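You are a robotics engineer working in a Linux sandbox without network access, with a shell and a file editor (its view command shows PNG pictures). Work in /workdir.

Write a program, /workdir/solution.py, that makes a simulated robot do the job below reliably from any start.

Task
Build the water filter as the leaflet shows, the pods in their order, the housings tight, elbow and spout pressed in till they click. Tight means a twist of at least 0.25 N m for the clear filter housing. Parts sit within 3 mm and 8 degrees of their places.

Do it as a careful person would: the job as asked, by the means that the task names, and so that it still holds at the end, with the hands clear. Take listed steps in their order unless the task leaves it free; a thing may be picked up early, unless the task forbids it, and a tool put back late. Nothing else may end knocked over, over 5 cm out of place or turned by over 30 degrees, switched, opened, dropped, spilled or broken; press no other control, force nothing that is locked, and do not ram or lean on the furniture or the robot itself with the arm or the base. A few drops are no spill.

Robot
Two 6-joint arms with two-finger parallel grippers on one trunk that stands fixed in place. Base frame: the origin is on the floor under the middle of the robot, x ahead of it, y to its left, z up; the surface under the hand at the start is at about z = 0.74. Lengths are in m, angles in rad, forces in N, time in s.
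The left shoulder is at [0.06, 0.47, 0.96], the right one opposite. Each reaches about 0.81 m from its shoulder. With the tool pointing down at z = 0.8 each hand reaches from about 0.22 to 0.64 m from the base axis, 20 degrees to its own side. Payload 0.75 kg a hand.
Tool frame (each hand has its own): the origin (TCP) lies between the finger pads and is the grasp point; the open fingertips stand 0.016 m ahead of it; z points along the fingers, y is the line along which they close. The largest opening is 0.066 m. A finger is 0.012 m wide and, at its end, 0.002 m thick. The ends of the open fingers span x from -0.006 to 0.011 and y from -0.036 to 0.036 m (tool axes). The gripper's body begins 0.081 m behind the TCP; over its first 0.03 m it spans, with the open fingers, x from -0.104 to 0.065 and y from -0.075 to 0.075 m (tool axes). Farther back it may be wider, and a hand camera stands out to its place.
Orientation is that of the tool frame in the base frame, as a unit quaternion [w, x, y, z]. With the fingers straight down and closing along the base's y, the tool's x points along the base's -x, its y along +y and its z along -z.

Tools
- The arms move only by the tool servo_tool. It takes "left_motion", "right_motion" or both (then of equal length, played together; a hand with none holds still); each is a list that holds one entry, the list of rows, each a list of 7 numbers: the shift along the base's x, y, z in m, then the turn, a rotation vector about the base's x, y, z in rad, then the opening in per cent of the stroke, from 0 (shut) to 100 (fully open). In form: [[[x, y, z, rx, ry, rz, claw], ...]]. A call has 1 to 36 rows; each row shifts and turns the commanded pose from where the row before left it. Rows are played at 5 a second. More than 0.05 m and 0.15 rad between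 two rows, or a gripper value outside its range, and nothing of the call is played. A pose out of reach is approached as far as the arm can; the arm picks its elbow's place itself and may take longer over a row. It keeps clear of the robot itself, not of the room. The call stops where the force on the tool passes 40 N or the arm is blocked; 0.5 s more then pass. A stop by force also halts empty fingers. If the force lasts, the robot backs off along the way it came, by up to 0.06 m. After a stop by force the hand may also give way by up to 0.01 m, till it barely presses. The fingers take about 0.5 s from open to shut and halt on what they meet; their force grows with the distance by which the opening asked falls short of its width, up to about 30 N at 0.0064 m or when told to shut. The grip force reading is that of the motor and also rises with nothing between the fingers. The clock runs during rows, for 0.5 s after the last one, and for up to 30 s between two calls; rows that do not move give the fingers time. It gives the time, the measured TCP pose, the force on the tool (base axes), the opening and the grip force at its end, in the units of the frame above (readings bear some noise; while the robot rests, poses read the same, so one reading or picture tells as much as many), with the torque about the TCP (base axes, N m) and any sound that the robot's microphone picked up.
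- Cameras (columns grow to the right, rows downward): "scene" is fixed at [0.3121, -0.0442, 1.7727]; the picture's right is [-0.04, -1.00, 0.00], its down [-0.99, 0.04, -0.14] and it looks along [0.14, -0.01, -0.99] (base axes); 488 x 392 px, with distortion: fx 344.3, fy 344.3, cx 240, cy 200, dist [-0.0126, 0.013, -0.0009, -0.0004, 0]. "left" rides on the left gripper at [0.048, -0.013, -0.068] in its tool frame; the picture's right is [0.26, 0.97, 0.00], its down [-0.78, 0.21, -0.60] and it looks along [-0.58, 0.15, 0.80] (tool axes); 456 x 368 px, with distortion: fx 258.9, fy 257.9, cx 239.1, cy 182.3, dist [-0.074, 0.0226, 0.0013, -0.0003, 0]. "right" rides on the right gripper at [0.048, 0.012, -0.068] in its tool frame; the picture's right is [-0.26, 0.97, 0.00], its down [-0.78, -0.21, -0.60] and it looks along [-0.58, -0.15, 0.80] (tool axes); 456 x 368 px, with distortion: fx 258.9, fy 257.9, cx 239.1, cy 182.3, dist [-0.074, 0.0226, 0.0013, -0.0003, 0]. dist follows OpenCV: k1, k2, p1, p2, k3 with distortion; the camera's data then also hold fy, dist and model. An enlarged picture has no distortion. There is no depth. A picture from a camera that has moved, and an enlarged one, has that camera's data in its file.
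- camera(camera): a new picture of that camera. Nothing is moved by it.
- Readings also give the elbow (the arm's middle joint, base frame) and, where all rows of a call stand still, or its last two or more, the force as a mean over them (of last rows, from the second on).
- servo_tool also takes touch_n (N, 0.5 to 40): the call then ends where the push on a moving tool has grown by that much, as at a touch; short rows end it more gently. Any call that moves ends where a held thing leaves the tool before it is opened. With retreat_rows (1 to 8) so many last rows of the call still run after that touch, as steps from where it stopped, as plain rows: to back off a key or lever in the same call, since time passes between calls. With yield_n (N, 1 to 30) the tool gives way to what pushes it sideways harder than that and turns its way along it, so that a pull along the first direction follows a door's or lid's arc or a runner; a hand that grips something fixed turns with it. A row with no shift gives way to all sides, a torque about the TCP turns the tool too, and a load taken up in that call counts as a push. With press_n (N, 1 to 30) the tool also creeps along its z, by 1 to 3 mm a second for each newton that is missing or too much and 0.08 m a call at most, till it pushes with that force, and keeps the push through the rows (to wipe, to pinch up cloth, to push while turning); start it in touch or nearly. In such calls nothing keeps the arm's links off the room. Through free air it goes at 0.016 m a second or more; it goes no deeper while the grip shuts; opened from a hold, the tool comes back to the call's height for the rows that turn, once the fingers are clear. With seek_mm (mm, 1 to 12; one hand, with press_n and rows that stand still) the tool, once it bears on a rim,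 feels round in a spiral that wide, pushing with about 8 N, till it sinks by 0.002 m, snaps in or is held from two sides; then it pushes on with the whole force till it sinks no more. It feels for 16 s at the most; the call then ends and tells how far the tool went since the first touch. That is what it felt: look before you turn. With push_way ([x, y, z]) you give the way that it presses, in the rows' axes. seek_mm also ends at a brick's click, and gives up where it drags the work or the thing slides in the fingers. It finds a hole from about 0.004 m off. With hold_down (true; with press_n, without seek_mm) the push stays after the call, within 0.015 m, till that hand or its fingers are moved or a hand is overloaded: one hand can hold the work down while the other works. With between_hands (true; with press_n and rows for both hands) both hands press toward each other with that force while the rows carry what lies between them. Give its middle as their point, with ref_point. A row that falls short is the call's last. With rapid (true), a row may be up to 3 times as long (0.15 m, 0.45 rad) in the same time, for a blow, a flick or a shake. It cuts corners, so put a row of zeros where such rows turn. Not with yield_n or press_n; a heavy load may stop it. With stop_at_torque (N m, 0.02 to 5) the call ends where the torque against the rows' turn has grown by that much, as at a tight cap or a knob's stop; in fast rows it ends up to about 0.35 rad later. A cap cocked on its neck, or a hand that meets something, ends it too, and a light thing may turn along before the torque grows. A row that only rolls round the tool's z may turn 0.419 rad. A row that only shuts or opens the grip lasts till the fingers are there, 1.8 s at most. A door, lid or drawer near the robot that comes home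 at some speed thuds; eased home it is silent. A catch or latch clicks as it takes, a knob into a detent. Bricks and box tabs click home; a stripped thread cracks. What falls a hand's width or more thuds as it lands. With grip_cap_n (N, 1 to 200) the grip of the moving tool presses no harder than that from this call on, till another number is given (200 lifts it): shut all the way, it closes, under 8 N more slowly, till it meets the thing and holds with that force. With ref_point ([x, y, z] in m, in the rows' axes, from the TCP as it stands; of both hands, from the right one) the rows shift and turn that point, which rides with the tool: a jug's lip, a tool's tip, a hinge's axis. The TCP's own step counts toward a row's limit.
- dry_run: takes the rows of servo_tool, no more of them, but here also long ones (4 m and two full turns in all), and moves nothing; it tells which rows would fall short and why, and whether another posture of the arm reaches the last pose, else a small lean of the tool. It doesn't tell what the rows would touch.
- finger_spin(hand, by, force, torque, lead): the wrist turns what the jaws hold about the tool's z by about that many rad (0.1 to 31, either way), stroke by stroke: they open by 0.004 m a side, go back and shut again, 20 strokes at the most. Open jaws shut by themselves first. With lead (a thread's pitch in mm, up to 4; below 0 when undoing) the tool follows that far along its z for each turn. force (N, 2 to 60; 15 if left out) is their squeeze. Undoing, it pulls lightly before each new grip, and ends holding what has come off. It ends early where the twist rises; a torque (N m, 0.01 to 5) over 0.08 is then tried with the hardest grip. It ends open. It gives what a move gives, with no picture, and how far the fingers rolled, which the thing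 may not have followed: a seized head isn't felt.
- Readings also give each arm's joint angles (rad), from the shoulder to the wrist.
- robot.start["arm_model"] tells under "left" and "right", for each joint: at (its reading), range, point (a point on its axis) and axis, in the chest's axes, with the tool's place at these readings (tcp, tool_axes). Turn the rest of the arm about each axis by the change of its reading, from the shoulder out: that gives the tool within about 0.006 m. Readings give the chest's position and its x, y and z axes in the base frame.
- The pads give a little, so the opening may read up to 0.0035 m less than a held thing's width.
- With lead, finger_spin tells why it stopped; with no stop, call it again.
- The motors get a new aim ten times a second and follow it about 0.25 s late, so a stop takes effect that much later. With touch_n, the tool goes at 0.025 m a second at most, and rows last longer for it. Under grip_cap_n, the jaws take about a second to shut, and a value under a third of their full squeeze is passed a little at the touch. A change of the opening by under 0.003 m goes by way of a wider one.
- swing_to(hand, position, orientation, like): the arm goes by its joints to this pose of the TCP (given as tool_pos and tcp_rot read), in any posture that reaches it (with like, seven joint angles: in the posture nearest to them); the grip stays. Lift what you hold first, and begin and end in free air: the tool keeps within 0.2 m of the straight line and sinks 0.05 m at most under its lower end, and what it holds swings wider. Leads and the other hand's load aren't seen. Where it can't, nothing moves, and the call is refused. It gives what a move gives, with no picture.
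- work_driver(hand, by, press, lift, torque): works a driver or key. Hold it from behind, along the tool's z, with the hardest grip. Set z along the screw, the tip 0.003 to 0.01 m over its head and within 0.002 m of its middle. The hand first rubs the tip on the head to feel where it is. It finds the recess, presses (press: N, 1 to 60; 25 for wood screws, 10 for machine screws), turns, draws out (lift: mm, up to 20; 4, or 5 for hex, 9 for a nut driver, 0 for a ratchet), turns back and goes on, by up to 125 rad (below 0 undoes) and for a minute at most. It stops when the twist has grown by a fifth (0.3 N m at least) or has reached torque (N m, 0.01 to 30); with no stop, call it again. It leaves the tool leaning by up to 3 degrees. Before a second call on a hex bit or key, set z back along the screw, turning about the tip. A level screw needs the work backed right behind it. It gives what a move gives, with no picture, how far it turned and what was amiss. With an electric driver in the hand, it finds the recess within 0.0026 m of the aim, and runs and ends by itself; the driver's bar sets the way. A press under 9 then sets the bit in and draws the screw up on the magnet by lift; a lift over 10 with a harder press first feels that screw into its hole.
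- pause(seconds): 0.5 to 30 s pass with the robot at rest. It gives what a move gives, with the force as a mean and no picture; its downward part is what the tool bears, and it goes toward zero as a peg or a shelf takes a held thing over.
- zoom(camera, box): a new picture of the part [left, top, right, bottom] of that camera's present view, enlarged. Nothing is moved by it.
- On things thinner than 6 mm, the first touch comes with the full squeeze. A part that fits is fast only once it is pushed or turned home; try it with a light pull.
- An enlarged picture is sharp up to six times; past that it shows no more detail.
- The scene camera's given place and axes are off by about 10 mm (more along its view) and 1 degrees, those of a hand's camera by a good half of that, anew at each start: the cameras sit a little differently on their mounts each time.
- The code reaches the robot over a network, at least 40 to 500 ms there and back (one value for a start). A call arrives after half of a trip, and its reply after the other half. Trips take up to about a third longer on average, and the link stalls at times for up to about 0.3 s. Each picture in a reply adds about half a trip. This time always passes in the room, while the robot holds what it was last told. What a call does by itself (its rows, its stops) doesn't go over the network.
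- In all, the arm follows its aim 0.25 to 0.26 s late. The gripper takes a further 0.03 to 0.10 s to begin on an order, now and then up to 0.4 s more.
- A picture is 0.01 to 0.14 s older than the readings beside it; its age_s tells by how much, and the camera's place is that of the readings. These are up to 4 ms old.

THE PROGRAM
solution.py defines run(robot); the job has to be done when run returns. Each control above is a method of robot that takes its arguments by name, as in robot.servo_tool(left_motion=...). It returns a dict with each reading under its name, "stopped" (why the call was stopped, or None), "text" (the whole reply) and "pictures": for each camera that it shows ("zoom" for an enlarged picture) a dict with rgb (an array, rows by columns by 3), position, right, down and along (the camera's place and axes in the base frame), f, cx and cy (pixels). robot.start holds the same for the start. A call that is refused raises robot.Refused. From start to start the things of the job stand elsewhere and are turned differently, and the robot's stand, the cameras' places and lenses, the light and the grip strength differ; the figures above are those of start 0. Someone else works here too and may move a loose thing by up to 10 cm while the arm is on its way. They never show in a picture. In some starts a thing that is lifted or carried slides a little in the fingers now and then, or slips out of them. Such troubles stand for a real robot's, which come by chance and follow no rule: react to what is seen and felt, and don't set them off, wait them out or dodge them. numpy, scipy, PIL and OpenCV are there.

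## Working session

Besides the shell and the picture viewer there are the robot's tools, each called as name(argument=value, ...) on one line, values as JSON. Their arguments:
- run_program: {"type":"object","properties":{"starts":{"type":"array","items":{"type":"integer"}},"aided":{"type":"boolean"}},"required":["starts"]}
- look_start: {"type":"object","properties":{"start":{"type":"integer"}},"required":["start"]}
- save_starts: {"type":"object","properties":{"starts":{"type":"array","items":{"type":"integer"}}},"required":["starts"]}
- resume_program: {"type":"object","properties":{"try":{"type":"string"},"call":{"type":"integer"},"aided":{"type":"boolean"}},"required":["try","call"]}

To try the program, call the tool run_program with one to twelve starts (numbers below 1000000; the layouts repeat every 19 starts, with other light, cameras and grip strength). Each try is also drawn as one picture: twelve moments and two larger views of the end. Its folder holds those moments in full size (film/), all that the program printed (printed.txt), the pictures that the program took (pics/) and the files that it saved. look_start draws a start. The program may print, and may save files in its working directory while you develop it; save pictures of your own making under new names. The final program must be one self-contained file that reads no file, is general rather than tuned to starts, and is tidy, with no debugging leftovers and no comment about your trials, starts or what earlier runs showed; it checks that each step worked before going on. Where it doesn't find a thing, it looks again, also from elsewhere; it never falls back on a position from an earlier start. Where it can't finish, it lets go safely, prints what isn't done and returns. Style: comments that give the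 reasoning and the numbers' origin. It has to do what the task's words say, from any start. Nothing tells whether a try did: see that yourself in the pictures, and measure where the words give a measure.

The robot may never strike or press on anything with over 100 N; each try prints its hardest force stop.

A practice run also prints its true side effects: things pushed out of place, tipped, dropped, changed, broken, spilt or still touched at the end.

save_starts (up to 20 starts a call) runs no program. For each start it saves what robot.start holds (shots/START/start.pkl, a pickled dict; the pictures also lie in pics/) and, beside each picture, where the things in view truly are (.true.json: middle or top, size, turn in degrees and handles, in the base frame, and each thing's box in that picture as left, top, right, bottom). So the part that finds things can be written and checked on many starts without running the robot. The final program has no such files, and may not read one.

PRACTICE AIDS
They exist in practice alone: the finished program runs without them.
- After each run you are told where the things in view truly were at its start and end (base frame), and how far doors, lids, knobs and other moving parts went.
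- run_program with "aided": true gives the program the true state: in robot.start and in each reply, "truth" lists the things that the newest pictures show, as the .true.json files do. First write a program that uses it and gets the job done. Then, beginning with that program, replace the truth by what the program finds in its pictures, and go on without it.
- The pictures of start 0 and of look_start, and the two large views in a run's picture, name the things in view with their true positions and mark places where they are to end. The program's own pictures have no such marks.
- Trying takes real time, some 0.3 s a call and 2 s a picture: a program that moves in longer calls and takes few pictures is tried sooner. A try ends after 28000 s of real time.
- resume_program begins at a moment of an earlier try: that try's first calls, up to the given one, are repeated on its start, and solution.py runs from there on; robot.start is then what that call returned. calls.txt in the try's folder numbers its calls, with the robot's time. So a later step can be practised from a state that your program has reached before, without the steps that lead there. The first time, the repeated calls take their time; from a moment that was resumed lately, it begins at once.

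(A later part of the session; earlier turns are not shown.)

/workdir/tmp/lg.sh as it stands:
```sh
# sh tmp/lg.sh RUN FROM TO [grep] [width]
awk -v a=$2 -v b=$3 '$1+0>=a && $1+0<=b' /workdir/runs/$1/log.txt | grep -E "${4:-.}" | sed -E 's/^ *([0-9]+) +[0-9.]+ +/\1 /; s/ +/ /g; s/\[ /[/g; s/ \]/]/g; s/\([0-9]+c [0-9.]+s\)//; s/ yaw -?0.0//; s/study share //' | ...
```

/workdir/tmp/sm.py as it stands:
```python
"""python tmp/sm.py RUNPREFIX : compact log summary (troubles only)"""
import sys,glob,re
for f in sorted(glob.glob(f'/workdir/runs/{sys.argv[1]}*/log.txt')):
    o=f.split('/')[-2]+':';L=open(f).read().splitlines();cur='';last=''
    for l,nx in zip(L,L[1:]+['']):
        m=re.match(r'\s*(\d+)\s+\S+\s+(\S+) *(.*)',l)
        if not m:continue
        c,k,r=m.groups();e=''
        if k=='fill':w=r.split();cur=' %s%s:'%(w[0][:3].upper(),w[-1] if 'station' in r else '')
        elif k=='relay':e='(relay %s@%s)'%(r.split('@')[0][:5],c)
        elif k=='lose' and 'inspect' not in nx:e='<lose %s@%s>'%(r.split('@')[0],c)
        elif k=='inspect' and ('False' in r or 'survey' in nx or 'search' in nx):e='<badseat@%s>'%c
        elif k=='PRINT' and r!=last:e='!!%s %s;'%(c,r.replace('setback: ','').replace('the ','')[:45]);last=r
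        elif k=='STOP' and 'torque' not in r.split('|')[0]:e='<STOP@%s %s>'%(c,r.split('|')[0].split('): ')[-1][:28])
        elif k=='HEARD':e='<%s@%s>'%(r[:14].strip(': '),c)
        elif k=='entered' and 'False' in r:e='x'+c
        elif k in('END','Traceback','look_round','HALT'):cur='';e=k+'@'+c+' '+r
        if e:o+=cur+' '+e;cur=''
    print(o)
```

run_program(starts=[80,81,82,83,84,85,86,87,88,89])

```text
start 80: the program ran to its end; ended at 2119 s after 1134 calls; force stops 0; side effects: none; picture: runs/033_start80/film.png
truly, at the start (base frame, m): red sealing ring middle [0.39, 0.12, 0.762], turned -90.0 degrees; steel core tube middle [0.53, -0.315, 0.809], turned -90.0 degrees; blue end cap middle [0.318, 0.151, 0.748], turned 11.0 degrees; red sealing ring middle [0.39, 0.03, 0.762], turned -90.0 degrees; steel core tube middle [0.583, -0.315, 0.809], turned -90.0 degrees; blue end cap middle [0.321, -0.018, 0.754], turned -92.0 degrees; red sealing ring middle [0.39, -0.06, 0.762], turned -90.0 degrees; steel core tube middle [0.636, -0.315, 0.809], turned -90.0 degrees; blue end cap middle [0.41, -0.222, 0.76], turned 108.0 degrees; white cartridge middle [0.716, -0.362, 0.78], turned 136.0 degrees; black cartridge middle [0.492, -0.132, 0.792], turned 113.0 degrees; orange mineral pod middle [0.357, -0.159, 0.762], turned 35.0 degrees; green mineral pod middle [0.32, -0.237, 0.755], turned -51.0 degrees; yellow mineral pod middle [0.376, -0.362, 0.762], turned 56.0 degrees; purple mineral pod middle [0.722, -0.301, 0.75], turned -95.0 degrees; clear filter housing middle [0.737, 0.15, 0.802], turned 167.0 degrees
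truly, at the end (base frame, m): red sealing ring middle [0.599, 0.01, 0.784], turned -130.0 degrees; blue end cap middle [0.599, 0.011, 0.884], turned -55.0 degrees; red sealing ring middle [0.599, -0.08, 0.784], turned -70.0 degrees; blue end cap middle [0.599, -0.081, 0.884], turned 135.0 degrees; red sealing ring middle [0.599, -0.17, 0.784], turned -87.0 degrees; blue end cap middle [0.598, -0.17, 0.883], turned 148.0 degrees; white cartridge middle [0.6, 0.011, 0.836], turned -171.0 degrees; black cartridge middle [0.599, -0.081, 0.836], turned 135.0 degrees; orange mineral pod middle [0.599, -0.17, 0.806], turned 68.0 degrees; green mineral pod middle [0.598, -0.17, 0.826], turned 155.0 degrees; yellow mineral pod middle [0.599, -0.171, 0.846], turned 130.0 degrees; purple mineral pod middle [0.599, -0.171, 0.865], turned -82.0 degrees; clear filter housing middle [0.599, -0.17, 0.843], turned -115.0 degrees; clear filter housing middle [0.599, 0.01, 0.843], turned -165.0 degrees; clear filter housing middle [0.599, -0.08, 0.843], turned 180.0 degrees; green inlet elbow middle [0.59, 0.072, 0.784], turned -89.0 degrees

start 81: the program ran to its end; ended at 2450 s after 1411 calls; force stops 0; side effects: none; picture: runs/033_start81/film.png
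truly, at the start (base frame, m): red sealing ring middle [0.39, 0.17, 0.762], turned -90.0 degrees; steel core tube middle [0.53, -0.265, 0.809], turned -90.0 degrees; blue end cap middle [0.59, 0.261, 0.76], turned -114.0 degrees; red sealing ring middle [0.39, 0.08, 0.762], turned -90.0 degrees; steel core tube middle [0.583, -0.265, 0.809], turned -90.0 degrees; blue end cap middle [0.427, -0.197, 0.76], turned -170.0 degrees; red sealing ring middle [0.39, -0.01, 0.762], turned -90.0 degrees; steel core tube middle [0.636, -0.265, 0.809], turned -90.0 degrees; blue end cap middle [0.414, 0.253, 0.76], turned -26.0 degrees; white cartridge middle [0.379, -0.311, 0.792], turned -110.0 degrees; black cartridge middle [0.462, -0.064, 0.792], turned 61.0 degrees; orange mineral pod middle [0.319, -0.098, 0.75], turned 170.0 degrees; green mineral pod middle [0.457, -0.136, 0.762], turned 116.0 degrees; yellow mineral pod middle [0.457, -0.269, 0.762], turned -4.0 degrees; purple mineral pod middle [0.33, -0.242, 0.758], turned -148.0 degrees; clear filter housing middle [0.743, 0.282, 0.769], turned -88.0 degrees
truly, at the end (base frame, m): red sealing ring middle [0.599, 0.059, 0.784], turned -133.0 degrees; blue end cap middle [0.598, -0.031, 0.884], turned -72.0 degrees; red sealing ring middle [0.599, -0.031, 0.784], turned -67.0 degrees; blue end cap middle [0.597, -0.12, 0.883], turned 144.0 degrees; red sealing ring middle [0.598, -0.12, 0.784], turned -94.0 degrees; blue end cap middle [0.598, 0.059, 0.884], turned -112.0 degrees; white cartridge middle [0.598, 0.06, 0.836], turned 12.0 degrees; black cartridge middle [0.598, -0.03, 0.836], turned -18.0 degrees; orange mineral pod middle [0.598, -0.121, 0.806], turned -161.0 degrees; green mineral pod middle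 [0.597, -0.121, 0.826], turned 77.0 degrees; yellow mineral pod middle [0.597, -0.121, 0.846], turned 45.0 degrees; purple mineral pod middle [0.597, -0.12, 0.865], turned 32.0 degrees; clear filter housing middle [0.599, 0.059, 0.843], turned -84.0 degrees; clear filter housing middle [0.599, -0.121, 0.843], turned -127.0 degrees; clear filter housing middle [0.599, -0.031, 0.843], turned -4.0 degrees; green inlet elbow middle [0.59, 0.121, 0.784], turned -90.0 degrees

start 82: the program ran to its end; ended at 1996 s after 1191 calls; force stops 0; side effects: none; picture: runs/033_start82/film.png
truly, at the start (base frame, m): red sealing ring middle [0.34, 0.17, 0.762], turned -90.0 degrees; steel core tube middle [0.48, -0.265, 0.809], turned -90.0 degrees; blue end cap middle [0.417, 0.186, 0.76], turned -64.0 degrees; red sealing ring middle [0.34, 0.08, 0.762], turned -90.0 degrees; steel core tube middle [0.533, -0.265, 0.809], turned -90.0 degrees; blue end cap middle [0.64, 0.069, 0.754], turned 120.0 degrees; red sealing ring middle [0.34, -0.01, 0.762], turned -90.0 degrees; steel core tube middle [0.586, -0.265, 0.809], turned -90.0 degrees; blue end cap middle [0.675, -0.135, 0.748], turned 55.0 degrees; white cartridge middle [0.669, -0.067, 0.78], turned 144.0 degrees; black cartridge middle [0.349, -0.317, 0.792], turned -134.0 degrees; orange mineral pod middle [0.372, -0.229, 0.762], turned -122.0 degrees; green mineral pod middle [0.281, -0.195, 0.758], turned 7.0 degrees; yellow mineral pod middle [0.635, -0.245, 0.758], turned -175.0 degrees; purple mineral pod middle [0.429, -0.012, 0.762], turned 120.0 degrees; clear filter housing middle [0.498, 0.246, 0.808], turned 160.0 degrees
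truly, at the end (base frame, m): red sealing ring middle [0.548, 0.059, 0.784], turned -130.0 degrees; blue end cap middle [0.548, 0.059, 0.884], turned -141.0 degrees; red sealing ring middle [0.548, -0.03, 0.784], turned -77.0 degrees; blue end cap middle [0.548, -0.03, 0.884], turned 51.0 degrees; red sealing ring middle [0.548, -0.12, 0.784], turned -81.0 degrees; blue end cap middle [0.547, -0.119, 0.883], turned 56.0 degrees; white cartridge middle [0.548, 0.059, 0.836], turned 139.0 degrees; black cartridge middle [0.548, -0.031, 0.836], turned 151.0 degrees; orange mineral pod middle [0.547, -0.12, 0.806], turned -173.0 degrees; green mineral pod middle [0.547, -0.119, 0.826], turned -114.0 degrees; yellow mineral pod middle [0.547, -0.119, 0.846], turned -175.0 degrees; purple mineral pod middle [0.548, -0.119, 0.865], turned 114.0 degrees; clear filter housing middle [0.548, -0.03, 0.843], turned -124.0 degrees; clear filter housing middle [0.548, -0.12, 0.843], turned 126.0 degrees; clear filter housing middle [0.548, 0.06, 0.843], turned 20.0 degrees; green inlet elbow middle [0.54, 0.122, 0.784], turned -90.0 degrees

start 83: the program ran to its end; ended at 2417 s after 1290 calls; force stops 0; side effects: none; picture: runs/033_start83/film.png
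truly, at the start (base frame, m): red sealing ring middle [0.34, 0.17, 0.762], turned -90.0 degrees; steel core tube middle [0.48, -0.265, 0.809], turned -90.0 degrees; blue end cap middle [0.643, 0.032, 0.754], turned 119.0 degrees; red sealing ring middle [0.34, 0.08, 0.762], turned -90.0 degrees; steel core tube middle [0.533, -0.265, 0.809], turned -90.0 degrees; blue end cap middle [0.272, -0.136, 0.748], turned 146.0 degrees; red sealing ring middle [0.34, -0.01, 0.762], turned -90.0 degrees; steel core tube middle [0.586, -0.265, 0.809], turned -90.0 degrees; blue end cap middle [0.519, 0.271, 0.76], turned 98.0 degrees; white cartridge middle [0.647, -0.238, 0.78], turned 102.0 degrees; black cartridge middle [0.402, -0.184, 0.792], turned 127.0 degrees; orange mineral pod middle [0.442, -0.113, 0.762], turned -113.0 degrees; green mineral pod middle [0.464, -0.026, 0.762], turned -100.0 degrees; yellow mineral pod middle [0.3, -0.306, 0.762], turned 117.0 degrees; purple mineral pod middle [0.428, 0.109, 0.762], turned 135.0 degrees; clear filter housing middle [0.663, 0.152, 0.796], turned 101.0 degrees
truly, at the end (base frame, m): red sealing ring middle [0.547, 0.061, 0.784], turned -130.0 degrees; blue end cap middle [0.548, -0.119, 0.883], turned 16.0 degrees; red sealing ring middle [0.548, -0.029, 0.784], turned -73.0 degrees; blue end cap middle [0.547, -0.03, 0.884], turned 6.0 degrees; red sealing ring middle [0.547, -0.12, 0.784], turned -82.0 degrees; blue end cap middle [0.547, 0.06, 0.884], turned -161.0 degrees; white cartridge middle [0.547, 0.06, 0.836], turned 154.0 degrees; black cartridge middle [0.547, -0.029, 0.836], turned 90.0 degrees; orange mineral pod middle [0.547, -0.118, 0.806], turned -151.0 degrees; green mineral pod middle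 [0.547, -0.118, 0.826], turned -83.0 degrees; yellow mineral pod middle [0.547, -0.119, 0.846], turned 43.0 degrees; purple mineral pod middle [0.547, -0.12, 0.865], turned 120.0 degrees; clear filter housing middle [0.548, -0.12, 0.843], turned 22.0 degrees; clear filter housing middle [0.547, -0.03, 0.843], turned 139.0 degrees; clear filter housing middle [0.547, 0.06, 0.843], turned 159.0 degrees; green inlet elbow middle [0.539, 0.122, 0.784], turned -90.0 degrees

start 84: the program ran to its end; ended at 2684 s after 1536 calls; force stops 0; side effects: none; picture: runs/033_start84/film.png
truly, at the start (base frame, m): red sealing ring middle [0.34, 0.17, 0.762], turned -90.0 degrees; steel core tube middle [0.48, -0.265, 0.809], turned -90.0 degrees; blue end cap middle [0.429, 0.075, 0.76], turned -178.0 degrees; red sealing ring middle [0.34, 0.08, 0.762], turned -90.0 degrees; steel core tube middle [0.533, -0.265, 0.809], turned -90.0 degrees; blue end cap middle [0.588, 0.204, 0.76], turned 52.0 degrees; red sealing ring middle [0.34, -0.01, 0.762], turned -90.0 degrees; steel core tube middle [0.586, -0.265, 0.809], turned -90.0 degrees; blue end cap middle [0.679, -0.186, 0.748], turned -106.0 degrees; white cartridge middle [0.303, -0.315, 0.792], turned 121.0 degrees; black cartridge middle [0.646, -0.085, 0.78], turned 67.0 degrees; orange mineral pod middle [0.439, -0.132, 0.762], turned 93.0 degrees; green mineral pod middle [0.281, -0.084, 0.758], turned -98.0 degrees; yellow mineral pod middle [0.27, -0.204, 0.756], turned 74.0 degrees; purple mineral pod middle [0.415, -0.214, 0.762], turned 65.0 degrees; clear filter housing middle [0.701, 0.12, 0.796], turned -95.0 degrees
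truly, at the end (base frame, m): red sealing ring middle [0.537, 0.043, 0.784], turned -146.0 degrees; blue end cap middle [0.525, -0.046, 0.884], turned 156.0 degrees; red sealing ring middle [0.525, -0.046, 0.784], turned -83.0 degrees; blue end cap middle [0.537, 0.043, 0.884], turned 106.0 degrees; red sealing ring middle [0.514, -0.134, 0.784], turned -96.0 degrees; blue end cap middle [0.513, -0.133, 0.883], turned -110.0 degrees; white cartridge middle [0.537, 0.043, 0.836], turned 6.0 degrees; black cartridge middle [0.525, -0.046, 0.836], turned 65.0 degrees; orange mineral pod middle [0.514, -0.134, 0.806], turned 46.0 degrees; green mineral pod middle [0.514, -0.134, 0.826], turned 142.0 degrees; yellow mineral pod middle [0.513, -0.133, 0.846], turned -61.0 degrees; purple mineral pod middle [0.513, -0.133, 0.865], turned 106.0 degrees; clear filter housing middle [0.514, -0.135, 0.843], turned -67.0 degrees; clear filter housing middle [0.537, 0.043, 0.843], turned -145.0 degrees; clear filter housing middle [0.525, -0.046, 0.843], turned 160.0 degrees; green inlet elbow middle [0.536, 0.106, 0.784], turned -96.0 degrees

start 85: the program ran to its end; ended at 1800 s after 1105 calls; force stops 0; side effects: none; picture: runs/033_start85/film.png
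truly, at the start (base frame, m): red sealing ring middle [0.34, 0.17, 0.762], turned -90.0 degrees; steel core tube middle [0.48, -0.265, 0.809], turned -90.0 degrees; blue end cap middle [0.368, 0.273, 0.76], turned -134.0 degrees; red sealing ring middle [0.34, 0.08, 0.762], turned -90.0 degrees; steel core tube middle [0.533, -0.265, 0.809], turned -90.0 degrees; blue end cap middle [0.632, 0.115, 0.757], turned -118.0 degrees; red sealing ring middle [0.34, -0.01, 0.762], turned -90.0 degrees; steel core tube middle [0.586, -0.265, 0.809], turned -90.0 degrees; blue end cap middle [0.669, -0.294, 0.748], turned -69.0 degrees; white cartridge middle [0.56, 0.191, 0.792], turned 0.0 degrees; black cartridge middle [0.676, 0.044, 0.78], turned 108.0 degrees; orange mineral pod middle [0.294, -0.242, 0.762], turned 83.0 degrees; green mineral pod middle [0.271, -0.335, 0.756], turned 136.0 degrees; yellow mineral pod middle [0.386, -0.251, 0.762], turned 46.0 degrees; purple mineral pod middle [0.424, -0.165, 0.762], turned -177.0 degrees; clear filter housing middle [0.52, 0.28, 0.808], turned -79.0 degrees
truly, at the end (base frame, m): red sealing ring middle [0.549, 0.06, 0.784], turned -126.0 degrees; blue end cap middle [0.549, 0.06, 0.884], turned 160.0 degrees; red sealing ring middle [0.549, -0.03, 0.784], turned -58.0 degrees; blue end cap middle [0.549, -0.03, 0.884], turned -100.0 degrees; red sealing ring middle [0.549, -0.12, 0.784], turned -80.0 degrees; blue end cap middle [0.55, -0.12, 0.883], turned -45.0 degrees; white cartridge middle [0.55, 0.06, 0.836], turned -74.0 degrees; black cartridge middle [0.549, -0.029, 0.836], turned 104.0 degrees; orange mineral pod middle [0.549, -0.119, 0.806], turned 13.0 degrees; green mineral pod middle [0.55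, -0.12, 0.826], turned -21.0 degrees; yellow mineral pod middle [0.549, -0.119, 0.846], turned 0.0 degrees; purple mineral pod middle [0.55, -0.12, 0.865], turned 150.0 degrees; clear filter housing middle [0.549, 0.06, 0.843], turned -131.0 degrees; clear filter housing middle [0.549, -0.12, 0.843], turned -148.0 degrees; clear filter housing middle [0.549, -0.03, 0.843], turned -168.0 degrees; green inlet elbow middle [0.541, 0.122, 0.784], turned -90.0 degrees

start 86: the program ran to its end; ended at 1846 s after 1090 calls; force stops 0; side effects: none; picture: runs/033_start86/film.png
truly, at the start (base frame, m): red sealing ring middle [0.34, 0.17, 0.762], turned -90.0 degrees; steel core tube middle [0.48, -0.265, 0.809], turned -90.0 degrees; blue end cap middle [0.27, 0.112, 0.748], turned -94.0 degrees; red sealing ring middle [0.34, 0.08, 0.762], turned -90.0 degrees; steel core tube middle [0.533, -0.265, 0.809], turned -90.0 degrees; blue end cap middle [0.415, 0.061, 0.76], turned -49.0 degrees; red sealing ring middle [0.34, -0.01, 0.762], turned -90.0 degrees; steel core tube middle [0.586, -0.265, 0.809], turned -90.0 degrees; blue end cap middle [0.361, -0.078, 0.76], turned 61.0 degrees; white cartridge middle [0.646, 0.031, 0.78], turned 178.0 degrees; black cartridge middle [0.292, -0.202, 0.792], turned 84.0 degrees; orange mineral pod middle [0.656, -0.245, 0.75], turned -177.0 degrees; green mineral pod middle [0.279, -0.118, 0.757], turned -43.0 degrees; yellow mineral pod middle [0.37, -0.189, 0.762], turned 51.0 degrees; purple mineral pod middle [0.442, -0.12, 0.762], turned 12.0 degrees; clear filter housing middle [0.619, 0.216, 0.808], turned 123.0 degrees
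truly, at the end (base frame, m): red sealing ring middle [0.547, 0.06, 0.784], turned -139.0 degrees; blue end cap middle [0.547, 0.06, 0.884], turned 44.0 degrees; red sealing ring middle [0.547, -0.03, 0.784], turned -77.0 degrees; blue end cap middle [0.546, -0.03, 0.884], turned -74.0 degrees; red sealing ring middle [0.548, -0.12, 0.784], turned -77.0 degrees; blue end cap middle [0.546, -0.12, 0.883], turned 31.0 degrees; white cartridge middle [0.547, 0.059, 0.836], turned -162.0 degrees; black cartridge middle [0.546, -0.029, 0.836], turned 2.0 degrees; orange mineral pod middle [0.548, -0.12, 0.806], turned -159.0 degrees; green mineral pod middle [0.547, -0.12, 0.826], turned -157.0 degrees; yellow mineral pod middle [0.546, -0.12, 0.846], turned 9.0 degrees; purple mineral pod middle [0.546, -0.12, 0.865], turned 9.0 degrees; clear filter housing middle [0.547, -0.03, 0.843], turned 51.0 degrees; clear filter housing middle [0.546, 0.06, 0.843], turned 125.0 degrees; clear filter housing middle [0.548, -0.12, 0.843], turned -102.0 degrees; green inlet elbow middle [0.537, 0.122, 0.784], turned -88.0 degrees

start 87: the program ran to its end; ended at 1941 s after 1080 calls; force stops 0; side effects: none; picture: runs/033_start87/film.png
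truly, at the start (base frame, m): red sealing ring middle [0.34, 0.17, 0.762], turned -90.0 degrees; steel core tube middle [0.48, -0.265, 0.809], turned -90.0 degrees; blue end cap middle [0.656, -0.097, 0.748], turned -52.0 degrees; red sealing ring middle [0.34, 0.08, 0.762], turned -90.0 degrees; steel core tube middle [0.533, -0.265, 0.809], turned -90.0 degrees; blue end cap middle [0.331, -0.098, 0.76], turned -116.0 degrees; red sealing ring middle [0.34, -0.01, 0.762], turned -90.0 degrees; steel core tube middle [0.586, -0.265, 0.809], turned -90.0 degrees; blue end cap middle [0.272, -0.12, 0.754], turned -12.0 degrees; white cartridge middle [0.429, -0.258, 0.792], turned -64.0 degrees; black cartridge middle [0.41, 0.105, 0.792], turned 102.0 degrees; orange mineral pod middle [0.381, -0.187, 0.762], turned 9.0 degrees; green mineral pod middle [0.439, -0.03, 0.762], turned -15.0 degrees; yellow mineral pod middle [0.305, -0.34, 0.762], turned -164.0 degrees; purple mineral pod middle [0.399, -0.102, 0.762], turned -21.0 degrees; clear filter housing middle [0.615, 0.275, 0.808], turned -170.0 degrees
truly, at the end (base frame, m): red sealing ring middle [0.548, 0.06, 0.784], turned -126.0 degrees; blue end cap middle [0.547, 0.06, 0.884], turned -32.0 degrees; red sealing ring middle [0.547, -0.03, 0.784], turned -77.0 degrees; blue end cap middle [0.547, -0.03, 0.884], turned 180.0 degrees; red sealing ring middle [0.548, -0.12, 0.784], turned -81.0 degrees; blue end cap middle [0.544, -0.12, 0.883], turned -148.0 degrees; white cartridge middle [0.547, 0.059, 0.836], turned 29.0 degrees; black cartridge middle [0.547, -0.03, 0.836], turned 71.0 degrees; orange mineral pod middle [0.547, -0.119, 0.806], turned -42.0 degrees; green mineral pod middle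 [0.546, -0.119, 0.826], turned -40.0 degrees; yellow mineral pod middle [0.545, -0.119, 0.846], turned 138.0 degrees; purple mineral pod middle [0.545, -0.12, 0.865], turned -5.0 degrees; clear filter housing middle [0.548, 0.06, 0.843], turned 145.0 degrees; clear filter housing middle [0.548, -0.12, 0.843], turned -120.0 degrees; clear filter housing middle [0.548, -0.03, 0.843], turned -126.0 degrees; green inlet elbow middle [0.54, 0.122, 0.784], turned -91.0 degrees

start 88: the program ran to its end; ended at 2491 s after 1510 calls; force stops 0; side effects: none; picture: runs/033_start88/film.png
truly, at the start (base frame, m): red sealing ring middle [0.34, 0.12, 0.762], turned -90.0 degrees; steel core tube middle [0.48, -0.315, 0.809], turned -90.0 degrees; blue end cap middle [0.477, 0.227, 0.76], turned -126.0 degrees; red sealing ring middle [0.34, 0.03, 0.762], turned -90.0 degrees; steel core tube middle [0.533, -0.315, 0.809], turned -90.0 degrees; blue end cap middle [0.275, -0.018, 0.754], turned 83.0 degrees; red sealing ring middle [0.34, -0.06, 0.762], turned -90.0 degrees; steel core tube middle [0.586, -0.315, 0.809], turned -90.0 degrees; blue end cap middle [0.272, -0.138, 0.748], turned -60.0 degrees; white cartridge middle [0.696, -0.391, 0.759], turned -88.0 degrees; black cartridge middle [0.426, 0.035, 0.792], turned -6.0 degrees; orange mineral pod middle [0.282, -0.374, 0.759], turned 102.0 degrees; green mineral pod middle [0.439, 0.102, 0.762], turned -86.0 degrees; yellow mineral pod middle [0.402, -0.312, 0.762], turned 146.0 degrees; purple mineral pod middle [0.367, -0.192, 0.762], turned 89.0 degrees; clear filter housing middle [0.709, 0.2, 0.768], turned -83.0 degrees
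truly, at the end (base frame, m): red sealing ring middle [0.55, 0.009, 0.784], turned -159.0 degrees; blue end cap middle [0.55, 0.009, 0.884], turned -176.0 degrees; red sealing ring middle [0.55, -0.081, 0.784], turned -71.0 degrees; blue end cap middle [0.55, -0.081, 0.884], turned -60.0 degrees; red sealing ring middle [0.549, -0.17, 0.784], turned -83.0 degrees; blue end cap middle [0.55, -0.171, 0.883], turned -169.0 degrees; white cartridge middle [0.549, 0.008, 0.836], turned 55.0 degrees; black cartridge middle [0.551, -0.08, 0.836], turned -30.0 degrees; orange mineral pod middle [0.55, -0.17, 0.806], turned -34.0 degrees; green mineral pod middle [0.551, -0.171, 0.826], turned -83.0 degrees; yellow mineral pod middle [0.551, -0.171, 0.846], turned -151.0 degrees; purple mineral pod middle [0.55, -0.171, 0.865], turned -173.0 degrees; clear filter housing middle [0.549, 0.009, 0.843], turned -159.0 degrees; clear filter housing middle [0.549, -0.171, 0.843], turned 153.0 degrees; clear filter housing middle [0.549, -0.081, 0.843], turned -166.0 degrees; green inlet elbow middle [0.541, 0.071, 0.784], turned -90.0 degrees

start 89: the program ran to its end; ended at 1831 s after 1111 calls; force stops 0; side effects: none; picture: runs/033_start89/film.png
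truly, at the start (base frame, m): red sealing ring middle [0.34, 0.17, 0.762], turned -90.0 degrees; steel core tube middle [0.48, -0.265, 0.809], turned -90.0 degrees; blue end cap middle [0.637, -0.132, 0.755], turned 74.0 degrees; red sealing ring middle [0.34, 0.08, 0.762], turned -90.0 degrees; steel core tube middle [0.533, -0.265, 0.809], turned -90.0 degrees; blue end cap middle [0.267, 0.069, 0.748], turned -70.0 degrees; red sealing ring middle [0.34, -0.01, 0.762], turned -90.0 degrees; steel core tube middle [0.586, -0.265, 0.809], turned -90.0 degrees; blue end cap middle [0.351, -0.296, 0.76], turned 22.0 degrees; white cartridge middle [0.691, -0.289, 0.759], turned 83.0 degrees; black cartridge middle [0.678, -0.059, 0.78], turned 155.0 degrees; orange mineral pod middle [0.275, -0.195, 0.756], turned 3.0 degrees; green mineral pod middle [0.27, -0.028, 0.755], turned -84.0 degrees; yellow mineral pod middle [0.418, -0.271, 0.762], turned 49.0 degrees; purple mineral pod middle [0.36, -0.132, 0.762], turned 47.0 degrees; clear filter housing middle [0.606, 0.271, 0.808], turned -89.0 degrees
truly, at the end (base frame, m): red sealing ring middle [0.549, 0.06, 0.784], turned -169.0 degrees; blue end cap middle [0.549, -0.03, 0.884], turned 15.0 degrees; red sealing ring middle [0.549, -0.03, 0.784], turned -77.0 degrees; blue end cap middle [0.549, 0.06, 0.884], turned 69.0 degrees; red sealing ring middle [0.549, -0.12, 0.784], turned -78.0 degrees; blue end cap middle [0.549, -0.12, 0.883], turned 73.0 degrees; white cartridge middle [0.55, 0.06, 0.836], turned -106.0 degrees; black cartridge middle [0.549, -0.029, 0.836], turned 107.0 degrees; orange mineral pod middle [0.549, -0.119, 0.806], turned -166.0 degrees; green mineral pod middle [0.549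, -0.119, 0.826], turned 100.0 degrees; yellow mineral pod middle [0.549, -0.119, 0.846], turned 112.0 degrees; purple mineral pod middle [0.548, -0.119, 0.865], turned 66.0 degrees; clear filter housing middle [0.549, 0.06, 0.843], turned -110.0 degrees; clear filter housing middle [0.549, -0.03, 0.843], turned -162.0 degrees; clear filter housing middle [0.549, -0.12, 0.843], turned 98.0 degrees; green inlet elbow middle [0.54, 0.123, 0.784], turned -92.0 degrees
```

```bash
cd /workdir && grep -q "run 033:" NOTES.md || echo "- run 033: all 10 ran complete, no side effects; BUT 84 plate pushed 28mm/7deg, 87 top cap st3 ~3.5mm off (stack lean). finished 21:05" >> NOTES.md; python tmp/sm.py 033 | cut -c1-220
```

```text
033_start80: TUB1: x205 HOU3: (relay housi@847) !!856 out of reach; HOU3: (relay housi@861) <lose housing@881> ELB: (relay elbow@986) <lose elbow@1005> <snap@1072> SPO: <snap@1126> END@1134 20 seats; real 6096s cpu 246s
033_start81: PUR3: <STOP@474 the held thing left the tool> <thud stopped@474> !!474 right arm stopped: stopped in row 9 (right ha; <lose purple pod@474> PUR3: <badseat@479> <badseat@516> <badseat@553> <badseat@589> <bads
033_start82: (relay cap@64) <lose cap@80> CAP3: <badseat@645> <badseat@652> HOU3: (relay housi@876) <lose housing@893> !!1009 housing at station 3 is stuck short of its ri; ELB: (relay elbow@1039) <lose elbow@1060> <snap
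033_start83: <lose cap@67> <lose cap@114> (relay cap@157) <lose cap@173> HOU1: (relay housi@867) <lose housing@886> <STOP@910 the held thing left the tool> !!910 left arm stopped: stopped in row 4 (left hand; <lose housi
033_start84: TUB2: <badseat@270> <badseat@304> <badseat@344> <badseat@375> <badseat@420> <badseat@454> HOU3: (relay housi@1137) <lose housing@1158> !!1261 housing at station 3 is stuck short of its ri; HOU3: <badseat@130
033_start85: (relay black@64) <lose black cartridge@79> HOU3: (relay housi@841) <lose housing@857> ELB: (relay elbow@961) <lose elbow@980> <snap@1040> SPO: <snap@1097> END@1105 20 seats; real 4894s cpu 238s
033_start86: (relay white@64) <lose white cartridge@80> HOU3: !!910 housing at station 3 is stuck short of its ri; ELB: (relay elbow@943) <lose elbow@961> <snap@1023> SPO: <snap@1082> END@1090 20 seats; real 5576s cpu 27
033_start87: (relay cap@64) <lose cap@79> HOU3: (relay housi@821) <lose housing@837> ELB: (relay elbow@937) <lose elbow@957> <snap@1015> SPO: <snap@1072> END@1080 20 seats; real 5472s cpu 256s
033_start88: ORA3: <lose orange pod@364> !!364 orange pod is not where it was; ORA3: <badseat@368> PUR3: <lose purple pod@508> !!508 purple pod is not where it was; PUR3: <badseat@512> <badseat@549> <badseat@583> <badsea
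033_start89: (relay housi@64) <lose housing@84> ELB: (relay elbow@938) <lose elbow@957> x1002 <snap@1039> SPO: <snap@1103> END@1111 20 seats; real 5310s cpu 247s
```

```bash
cd /workdir && cat parts/80_job.py
```

```text
# ---------------------------------------------------------------- the job
REGRIP = 6      # what setting a part down and taking it up anew adds to a plan's cost


class Seat:
    """Where a part belongs.

    In mm: its place along the plate, the height of its foot when home and when it starts to
    enter, how far above home the fingers let go, and how far above the mouth it has to pass
    over other parts. column holds the seats of the tube that it goes on and of what is on that.
    """

    def __init__(self, plate, kind, y, foot, mouth, drop, over=0, column=()):
        self.plate, self.kind, self.y, self.column = plate, kind, y, column
        self.home = shift(MM * (y * Y + foot * Z))
        self.depth, self.drop, self.over = (mouth - foot) * MM, drop * MM, over * MM
        self.part = None

    def __str__(self):
        return self.kind.name + (f" at station {STATIONS.index(self.y) + 1}" if self.y in STATIONS else "")

    def foot(self, yaw=0.0):
        return self.plate.T @ self.home @ turn(Z, yaw)

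    def top(self):
        return apply(self.part.T, self.kind.length * Z)

    def mouth(self, yaw=0.0):
        T = self.foot(yaw) @ shift(self.depth * Z)
        if self.column:
            T[:2, 3] = self.column[0].top()[:2]
        return T

    def yaw(self, T):
        M = inv(self.foot()) @ T
        return np.arctan2(M[1, 0], M[0, 0]) * self.kind.pointed

    def height(self, part):
        return apply(inv(self.foot()), part.T[:3, 3])[2]

    def aside(self, part):
        return apply(inv(self.foot()), part.anchor) * (1 - Z)

    def holds(self, part, low=-2.2 * MM, high=2.2 * MM):
        """Whether the part stands here, inside the task's 3 mm and 8 degrees."""
        return norm(self.aside(part)) < 2.5 * MM + 2 * MM * (self.kind is TUBE) and (
            low < self.height(part) < high and part.tilt < 6.5 * DEG)

    def take(self, part):
        """Counts the part as done. Only what is on a tube has play to the side."""
        offset = self.aside(part) * bool(self.column) - SCREWED * (self.kind is HOUSING) * Z
        self.part, part.done, part.T = part, True, self.foot() @ shift(offset)


def leaflet_seats(plate):
    """All seats in the leaflet's order."""
    seats = [Seat(plate, RING, y, 0, BOSS, 5.5) for y in STATIONS]      # the fingertips reach below a ring
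    seats += [Seat(plate, TUBE, y, 0, BOSS, 1) for y in STATIONS]
    for kind, y in (*zip(CARTRIDGES, STATIONS), *product(PODS, STATIONS[2:]), *product([CAP], STATIONS)):
        column = [seat for seat in seats if seat.y == y and seat.kind is not RING]
        foot = BOSS + sum(seat.kind.length for seat in column[1:]) / MM
        seats.append(Seat(plate, kind, y, foot, TUBE.length / MM, 0.5, column=column))
    # A housing's home here is where it lands on the thread. The middle one is turned while there is most room.
    seats += [Seat(plate, HOUSING, y, 10.3, BOSS, -0.5, over=96) for y in sorted(STATIONS, key=abs)]
    return seats + [Seat(plate, kind, y, -STEM, 0, 3) for kind, y in zip((ELBOW, SPOUT), PORTS)]


class Job:
    def __init__(self, robot):
        self.sounds = []
        arms = [Arm(robot, side, self.sounds) for side in ("left", "right")]
        self.world = World(robot, arms)
        self.hands = [Hand(self.world, arm) for arm in arms]
        self.seats = []

    def persist(self, step, *arguments, tries=8):
        """Does a step; after a setback it frees the hands and has another go."""
        for left in range(tries)[::-1]:
            try:
                self.free_hands()
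                return step(*arguments)
            except Setback as setback:
                print(f"setback: {setback}")
                if not left:
                    raise

    def free_hands(self):
        for hand in self.hands:
            if hand.part and hand.empty():
                self.world.lose(hand.part)
                hand.part = None
            if hand.part and hand.part.holder:
                hand.release(hand.part.holder)
            elif hand.part:
                hand.lift()
                hand.study_load(hand.view())
                hand.set_down(hand.carry(self.ways_down(hand, self.rests(hand.part, anyhow=True))))
            hand.withdraw()
            hand.park()

    def get_ready(self):
        self.world.take_stock()
        self.seats = leaflet_seats(self.world.plate)

    # -- choosing moves

    def places(self, part, targets=None, without=(), added=()):
        """For each target (a pose of the part and its extra cost; else where it lies), both hands' sites."""
        if targets is None:
            ends = [part.T] + [swivel(part.T, part.middle, np.pi * part.T[:3, 0])] * part.shape.two_ended
            spins = [0] if part.shape.pointed else [0, 3.3, 6.7]     # these fill the gaps between the grips' bearings
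            targets = [(T @ turn(Z, spin * DEG), 0) for T in ends for spin in spins]
        obstacles = [[*hand.obstacles(part, *without), *added] for hand in self.hands]
        return [[Site(hand, Thing(part.shape, T), all_grasps(part.shape), things, extra)
                 for hand, things in zip(self.hands, obstacles)] for T, extra in targets]

    def access(self, part, **changes):
        """The cost of the easiest grasp of the part where it lies."""
        return best_site(sum(self.places(part, **changes), [])).cost

    def ways_down(self, hand, targets):
        grasps, obstacles = hand.grasps(), hand.obstacles()
        return [Site(hand, Thing(hand.part.shape, T), grasps, obstacles, extra) for T, extra in targets]

    def rests(self, part, anyhow=False):
        """Free poses on the board for a part that has to change hands or be taken another way.

        anyhow adds, as a last resort, poses with its present tilt.
        """
        world, kind = self.world, part.shape
        things = [thing for thing in world.things(part) if thing.shape not in (BOARD, TABLE)]
        loose = [other for other in world.parts if other is not part and not other.holder]
        spots = apply(world.board.T, grid(np.arange(-0.14, 0.05, 0.02), np.arange(-0.32, 0.33, 0.02), [0]))
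        # A ring is much easier to take from a bar than from the board.
        targets = [(bar.T @ shift(BAR.high[2] * Z), REGRIP) for bar in world.fixtures if kind is RING and bar.shape is BAR
                   and all(norm(other.middle - bar.middle) > 0.05 for other in world.parts if other is not part)]
        attitudes = [(turn(X, tilt), REGRIP * (1 + (kind is RING))) for tilt in kind.rests]
        for R, cost in attitudes + [(pose(part.T[:3, :3]), 10 * REGRIP)] * anyhow:
            lying = abs(R[2, 2]) < 0.9999
            for yaw in np.arange(0, 360, 30 if lying else 360) * DEG:
                poses = shift(spots) @ resting(kind, turn(Z, yaw) @ R)
                points = apply(poses, kind.surface[::4])
                room, elbow_room = (gaps(points.reshape(-1, 3), group, reach).reshape(len(poses), -1).min(1)
                                    for group, reach in ((things, 0.04), (loose, 0.1)))
                room = np.minimum(room, (BOARD.high - np.abs(apply(inv(world.board.T), points)))[..., :2].min((1, 2)))
                costs = np.where(room > 0.012, cost + 2 * lying + 60 * (0.04 - room) + 30 * (0.1 - elbow_room), np.inf)
                targets += [(poses[k], costs[k]) for k in peaks(-costs, spots, 0.05, 30)]
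        return targets

    @staticmethod
    def goals(seat):
        """A fitting may go in pointing any way, since it can be turned in its port."""
        yaws = np.arange(-180, 180, 20) * DEG if seat.kind.pointed else [0]
        return [(shift(seat.drop * Z) @ seat.foot(yaw), 3 * abs(yaw)) for yaw in yaws]

    def plan(self, part, seats, direct=True):
        """The next move on the part's way to one of the seats, and whether it ends there."""
        start, goal = self.places(part), self.places(part, [goal for seat in seats for goal in self.goals(seat)])
        straight = best_chain([start, goal]) if direct else NO_MOVE
        if straight.cost < 2.5 * REGRIP:
            return straight, True
        rests = self.places(part, self.rests(part))
        move = min(straight, best_chain([start, rests, goal]), key=lambda move: move.cost)
        if move is NO_MOVE:
            move = best_chain([start, rests, rests, goal])
        return move, move is straight and move is not NO_MOVE

    def candidates(self, seat):
        """The parts that could fill a seat; like parts go to their seats in the order they lie from left to right."""
        parts = [part for part in self.world.parts if part.shape is seat.kind and not part.done]
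        rank = sum(other.kind is seat.kind and not other.part and other.y < seat.y for other in self.seats)
        ys = sorted(part.middle[1] for part in parts)[:rank + 1]
        return sorted(parts, key=lambda part: abs(part.middle[1] - ys[-1]) + 0.1 * part.middle[0])

    def stroke(self, part, angle):
        """The best grasp for turning a standing part toward that angle, and how far it gets."""
        turns, best = np.linspace(0, angle, int(abs(angle) / (20 * DEG)) + 2), (np.inf, NO_MOVE, 0)
        for hand in self.hands:
            obstacles = hand.obstacles(part)
            sites = [Site(hand, Thing(part.shape, part.T @ turn(Z, yaw)), all_grasps(part.shape), obstacles, rise=0)
                     for yaw in turns]
            for count in range(2, len(turns) + 1):
                move = best_move(sites[:count], rigid=True)
                best = min(best, ((move.cost / count + 2) / (count - 1), move, turns[count - 1]), key=lambda way: way[0])
        if best[1] is NO_MOVE:
            raise Setback(f"there is no room to turn the {part.shape.name}")
        return best[1:]

    # -- the steps

    def relay(self, part, move):
        """Lays the part on the board where the move ends, or else as near as its hold allows."""
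        hand, target = move.sites[0].hand, move.sites[1].part
        hand.pick(part, move.sites[0], move.choices[0])
        hand.set_down(hand.carry(self.ways_down(hand, [(target.T, 0)])))
        hand.park()
        self.world.survey()

    def move_aside(self, part):
        move, _ = self.plan(part, [seat for seat in self.seats if seat.kind is part.shape and not seat.part], direct=False)
        if move is not NO_MOVE:
            self.relay(part, move)

    def uncover(self, part):
        """Moves a neighbour aside if that makes the part much easier to get at."""
        saving = self.access(part) - 2 * REGRIP
        for other in self.world.parts:
            if saving > 0 and other is not part and not other.holder and norm(other.middle - part.middle) < 0.16:
                if self.access(part, without=[other]) + self.access(other) < saving:
                    return self.move_aside(other)

    def raking(self, part, tube):
        """How best to push the part along the plate, toward the nearer arm, with the flank of the slanting tube."""
        way = np.sign(part.middle[1]) * self.world.plate.T[:3, 1]
        surface = apply(part.T, part.shape.surface)
        flank = part.middle + np.min((surface - part.middle) @ way) * way
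        flank[2], best = surface[:, 2].min() + 7 * MM, NO_MOVE
        for start, slant, push in product(self.places(tube)[0], (0.3, 0.6, 1.0), (0.06, 0.04, 0.02)):
            hand, back = start.hand, unit((start.hand.arm.shoulder - flank) * (1 - Z))
            ends = [Site(hand, Thing(TUBE, along(Z + slant * back, flank - 8 * MM * back + distance * way)),
                         start.grasps, hand.obstacles(part), 28 - 4 * slant - 400 * push, 0.03) for distance in (-0.024, push)]
            best = min(best, best_move([start, *ends], best.cost), key=lambda move: move.cost)
        return best

    def rake_in(self):
        """Borrows a tube from its rack to get at what lies too far behind the plate for any fingers."""
        world = self.world
        for _ in range(4):
            self.free_hands()
            world.survey()
            stranded = [part for part in world.parts if self.access(part, without=world.parts) == np.inf]
            tubes = [part for part in world.parts if part.shape is TUBE and part.holder]
            ways = [(self.raking(part, tube), part, tube) for part, tube in product(stranded, tubes)]
            if all(move is NO_MOVE for move, _, _ in ways):
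                return
            move, part, tube = min(ways, key=lambda way: way[0].cost)
            hand, rack, hole = move.sites[0].hand, tube.holder, Seat(world.plate, TUBE, 0, 0, STEM, 1)
            hole.home = inv(world.plate.T) @ min((rack.T @ T for _, T in HOLDERS[0][1]), key=lambda T: norm((T - tube.T)[:3, 3]))
            hand.pick(tube, move.sites[0], move.choices[0])
            world.lose(part)
            hand.rake(move.sites[1:], move.choices[1:])
            self.place(tube, move, hole)
            tube.holder = rack

    def fetch_early(self):
        """Brings to the front what would be hard to get at behind the growing filter."""
        self.world.survey()
        kinds = [seat.kind for seat in self.seats]
        for part in sorted((part for part in self.world.parts if not part.holder), key=self.access):
            earlier = self.seats[:kinds.index(part.shape) + kinds.count(part.shape) - 1]
            used = [other for other in self.world.parts if other.shape in kinds[:kinds.index(part.shape)]]
            later = self.access(part, without=used, added=[Thing(seat.kind, seat.foot()) for seat in earlier])
            if later > 2 * REGRIP and part in self.world.parts:
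                self.uncover(part)
            if later > REGRIP and part in self.world.parts and self.access(part) + REGRIP < later:
                self.move_aside(part)

    def occupant(self, seat):
        """The part that is at the seat, freshly measured; one that is missing may have dropped onto it."""
        world, T = self.world, seat.foot()
        for part in [part for part in world.parts if part.shape is seat.kind and not part.done]:
            if norm((part.T - T)[:2, 3]) < 0.015:
                world.lose(part)
                T = part.T
        part = Part(seat.kind, T, world.plate)
        if seat.kind in world.missing and world.inspect(part):
            world.add(part)
            return part

    def look_round(self):
        """Searches for what is missing from other sides."""
        views = []
        for hand in self.hands:
            for outlook in OUTLOOKS[::3]:
                hand.look_out(*outlook)
                views.append(self.world.view(hand.eye))
            hand.park()
        self.world.survey(views)

    def gauge(self, seat):
        """Measures how the seat's tube leans. It has about a millimetre of play in the boss and in each part on it."""
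        tube, foot = seat.column[0].part, seat.column[0].foot()[:3, 3]
        guide = seat.column[-1].top() - foot if seat.column[1:] else 2 * BOSS * MM * Z
        tube.T = along(guide, foot)
        freedom = Freedom(tube, (0.4 * MM, 0.4 * MM, 0.4 * MM), np.array([1, 1, 0]) * MM / guide[2])
        if not self.world.inspect(tube, freedom):
            freedom.use(np.zeros(6))

    def place(self, part, move, seat):
        hand = move.sites[0].hand
        for _ in range(4):
            if seat.column:
                hand.park()
                self.gauge(seat)
            if not hand.part:
                hand.pick(part, move.sites[0], move.choices[0])
            if hand.insert(seat, seat.yaw(hand.carry(self.ways_down(hand, self.goals(seat))))):
                return
            hand.lift()
        raise Setback(f"the {seat} does not go in")

    def bring(self, seat):
        """Gets a part to stand in the seat."""
        for _ in range(8):
            self.free_hands()
            there = self.occupant(seat)
            # A housing may have been screwed down already, and a fitting stands higher till it is pressed in.
            if there and seat.holds(there, -2.2 * MM - SCREWED * (seat.kind is HOUSING), (2.2 + 3 * seat.kind.pointed) * MM):
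                return there
            self.world.survey()
            if not self.candidates(seat):
                self.look_round()
            for part in [there] if there else self.candidates(seat):
                self.uncover(part)
                move, direct = self.plan(part, [seat]) if part in self.world.parts else (NO_MOVE, False)
                if move is not NO_MOVE:
                    break
            else:
                raise Setback(f"no {seat.kind.name} is within reach")
            if direct:
                self.place(part, move, seat)
            else:
                self.relay(part, move)
        raise Setback(f"the {seat} does not sit right")

    def straighten(self, stack):
        """Centres what is on a tube before the housing covers it; pods shear at the least touch."""
        top, part = stack[-2], stack[-2].part
        for left in range(3)[::-1]:
            self.free_hands()
            freedom = flat(part, 3 * MM, 0)
            if not self.world.inspect(part, freedom):
                freedom.use(np.zeros(6))
            offset = top.aside(part)
            for seat in (top.column[0], *stack):
                seat.part.T = seat.foot() @ shift(offset * min(seat.home[2, 3] / top.home[2, 3], 1))
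                seat.take(seat.part)
            move = best_site(self.places(part, [(part.T, 0)])[0]) if left and norm(offset) > 1.7 * MM else NO_MOVE
            if move is NO_MOVE:
                return
            hand = move.sites[0].hand
            hand.reach_for(part, move.sites[0], move.choices[0], by_plate=True)
            hand.grasp(part, move.sites[0], move.choices[0])
            for seat in stack:
                seat.part.done = False      # while they move, they are no landmarks
            hand.line_up(top, shift((MM - top.depth) * Z), 0.9 * MM)
            hand.release(self.world.plate)
            top.take(part)

    def screw_on(self, seat, part):
        height = seat.height(part)
        part.T = seat.foot() @ shift(height * Z)
        move, angle = self.stroke(part, -159 * DEG)
        move.sites[0].hand.screw(part, move, angle, (min(height, 0) + SCREWED - MM) / PITCH * 2 * np.pi)
        self.free_hands()
        part.T = seat.foot() @ shift(-0.7 * SCREWED * Z)
        if not (self.world.inspect(part) and seat.holds(part, -SCREWED - 2.5 * MM, -SCREWED + 1.8 * MM)):
            raise Setback(f"the {seat} is stuck short of its ring")

    def snap_in(self, seat, part):
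        """Turns a fitting in its port till it points at the robot, and presses it home."""
        heard, presses = False, 0
        for _ in range(7):
            # A snap can go unheard right after a pop. Loose, the spout leans and the elbow stands a millimetre high.
            heard = latched(self.sounds) if self.sounds else heard
            snug = part.tilt < 1.4 * DEG if seat.kind is SPOUT else seat.height(part) < 0.6 * MM
            yaw = seat.yaw(part.T)
            if sum([heard, snug, presses > 1]) > 1 and seat.holds(part) and abs(yaw) < 5.5 * DEG:
                return
            # The long spout has to swing round on the side away from the housings.
            outward = np.sign(seat.y) * np.pi / 2 * (seat.kind is SPOUT)
            wanted, part.T = wrap(-yaw - outward) + outward, seat.foot(yaw) @ shift(MM * Z)
            move, angle = self.stroke(part, wanted)
            hand = move.sites[0].hand
            self.sounds.clear()
            hand.reach_for(part, move.sites[0], move.choices[0], by_plate=True)
            hand.grasp(part, move.sites[0], move.choices[0])
            if abs(yaw) < 3.5 * DEG or hand.point(seat, angle, angle == wanted):
                hand.press()
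                presses += 1
            else:
                hand.release(self.world.plate)
            self.free_hands()
            part.T = seat.foot(seat.yaw(part.T))
            if not self.world.inspect(part):
                break
        raise Setback(f"the {seat} has not clicked home")

    def fill(self, seat):
        part = self.bring(seat)
        if seat.kind is HOUSING:
            self.screw_on(seat, part)
        elif seat.kind.pointed:
            self.snap_in(seat, part)
        seat.take(part)
        self.sounds.clear()

    def build(self):
        self.persist(self.get_ready)
        for hand in self.hands:
            self.persist(hand.calibrate)
        self.persist(self.rake_in)
        self.persist(self.fetch_early)
        for seat in self.seats:
            if seat.kind is HOUSING:
                self.persist(self.straighten, [other for other in self.seats if other.column and other.y == seat.y])
            self.persist(self.fill, seat)


def run(robot):
    job = Job(robot)
    try:
        job.build()
    except Setback:
        print("not done:", ", ".join(str(seat) for seat in job.seats if not seat.part) or "the whole job")
    try:
        job.persist(job.free_hands)
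    except Setback:
        print("not done: getting the hands clear")
```

```bash
cd /workdir && python tmp/sm.py 033 | grep -E "start8[12348]" | cut -c1-900; cat tmp/l2.sh; grep -n "straighten" runs/033_start87/log.txt
```

```text
033_start81: PUR3: <STOP@474 the held thing left the tool> <thud stopped@474> !!474 right arm stopped: stopped in row 9 (right ha; <lose purple pod@474> PUR3: <badseat@479> <badseat@516> <badseat@553> <badseat@589> <badseat@626> <badseat@658> CAP2: (relay cap@741) <lose cap@755> HOU1: (relay housi@965) <lose housing@982> HOU3: (relay housi@1127) <lose housing@1142> ELB: (relay elbow@1257) <lose elbow@1277> <snap@1341> SPO: <snap@1404> END@1411 20 seats; real 6988s cpu 300s
033_start82: (relay cap@64) <lose cap@80> CAP3: <badseat@645> <badseat@652> HOU3: (relay housi@876) <lose housing@893> !!1009 housing at station 3 is stuck short of its ri; ELB: (relay elbow@1039) <lose elbow@1060> <snap@1122> SPO: <snap@1183> END@1191 20 seats; real 5483s cpu 290s
033_start83: <lose cap@67> <lose cap@114> (relay cap@157) <lose cap@173> HOU1: (relay housi@867) <lose housing@886> <STOP@910 the held thing left the tool> !!910 left arm stopped: stopped in row 4 (left hand; <lose housing@910> HOU1: <badseat@915> HOU3: (relay housi@1017) <lose housing@1032> ELB: (relay elbow@1144) <lose elbow@1162> <snap@1223> SPO: <snap@1282> END@1290 20 seats; real 6225s cpu 318s
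033_start84: TUB2: <badseat@270> <badseat@304> <badseat@344> <badseat@375> <badseat@420> <badseat@454> HOU3: (relay housi@1137) <lose housing@1158> !!1261 housing at station 3 is stuck short of its ri; HOU3: <badseat@1307> <STOP@1319 the arm was blocked; the com> !!1319 right arm stopped: stopped in row 11 (right h; <STOP@1320 the held thing left the tool> !!1320 right arm stopped: stopped in row 8 (right ha; <lose housing@1320> HOU3: <badseat@1325> look_round@1337  !!1363 no housing is within reach; ELB: (relay elbow@1393) <lose elbow@1411> <snap stops s@1468> SPO: <snap stops s@1529> END@1536 20 seats; real 7145s cpu 415s
033_start88: ORA3: <lose orange pod@364> !!364 orange pod is not where it was; ORA3: <badseat@368> PUR3: <lose purple pod@508> !!508 purple pod is not where it was; PUR3: <badseat@512> <badseat@549> <badseat@583> <badseat@622> <badseat@661> <badseat@697> <badseat@739> <lose purple pod@751> PUR3: <badseat@755> <lose purple pod@766> PUR3: <badseat@770> <badseat@812> <badseat@849> <badseat@882> HOU1: (relay housi@1152) <lose housing@1171> ELB: (relay elbow@1367) <lose elbow@1389> <snap@1448> SPO: <snap@1503> END@1510 20 seats; real 6577s cpu 357s
sh tmp/lg.sh $1 $2 $3 "${4:-.}" 300 | sed 's/| plate.*cam/cam/;s/share//;s/trim.*//;s/ q \[.*//;s/study_//;s/| vs //;s/ -> / /;s/  */ /g' | sed '/inspect/s/mouth \[[^]]*\]//;/site/s/ foot \[[^]]*\]//' | cut -c1-${5:-150}
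506: 623  991.7 straighten  
581: 723 1220.3 straighten  
650: 813 1429.9 straighten  
```

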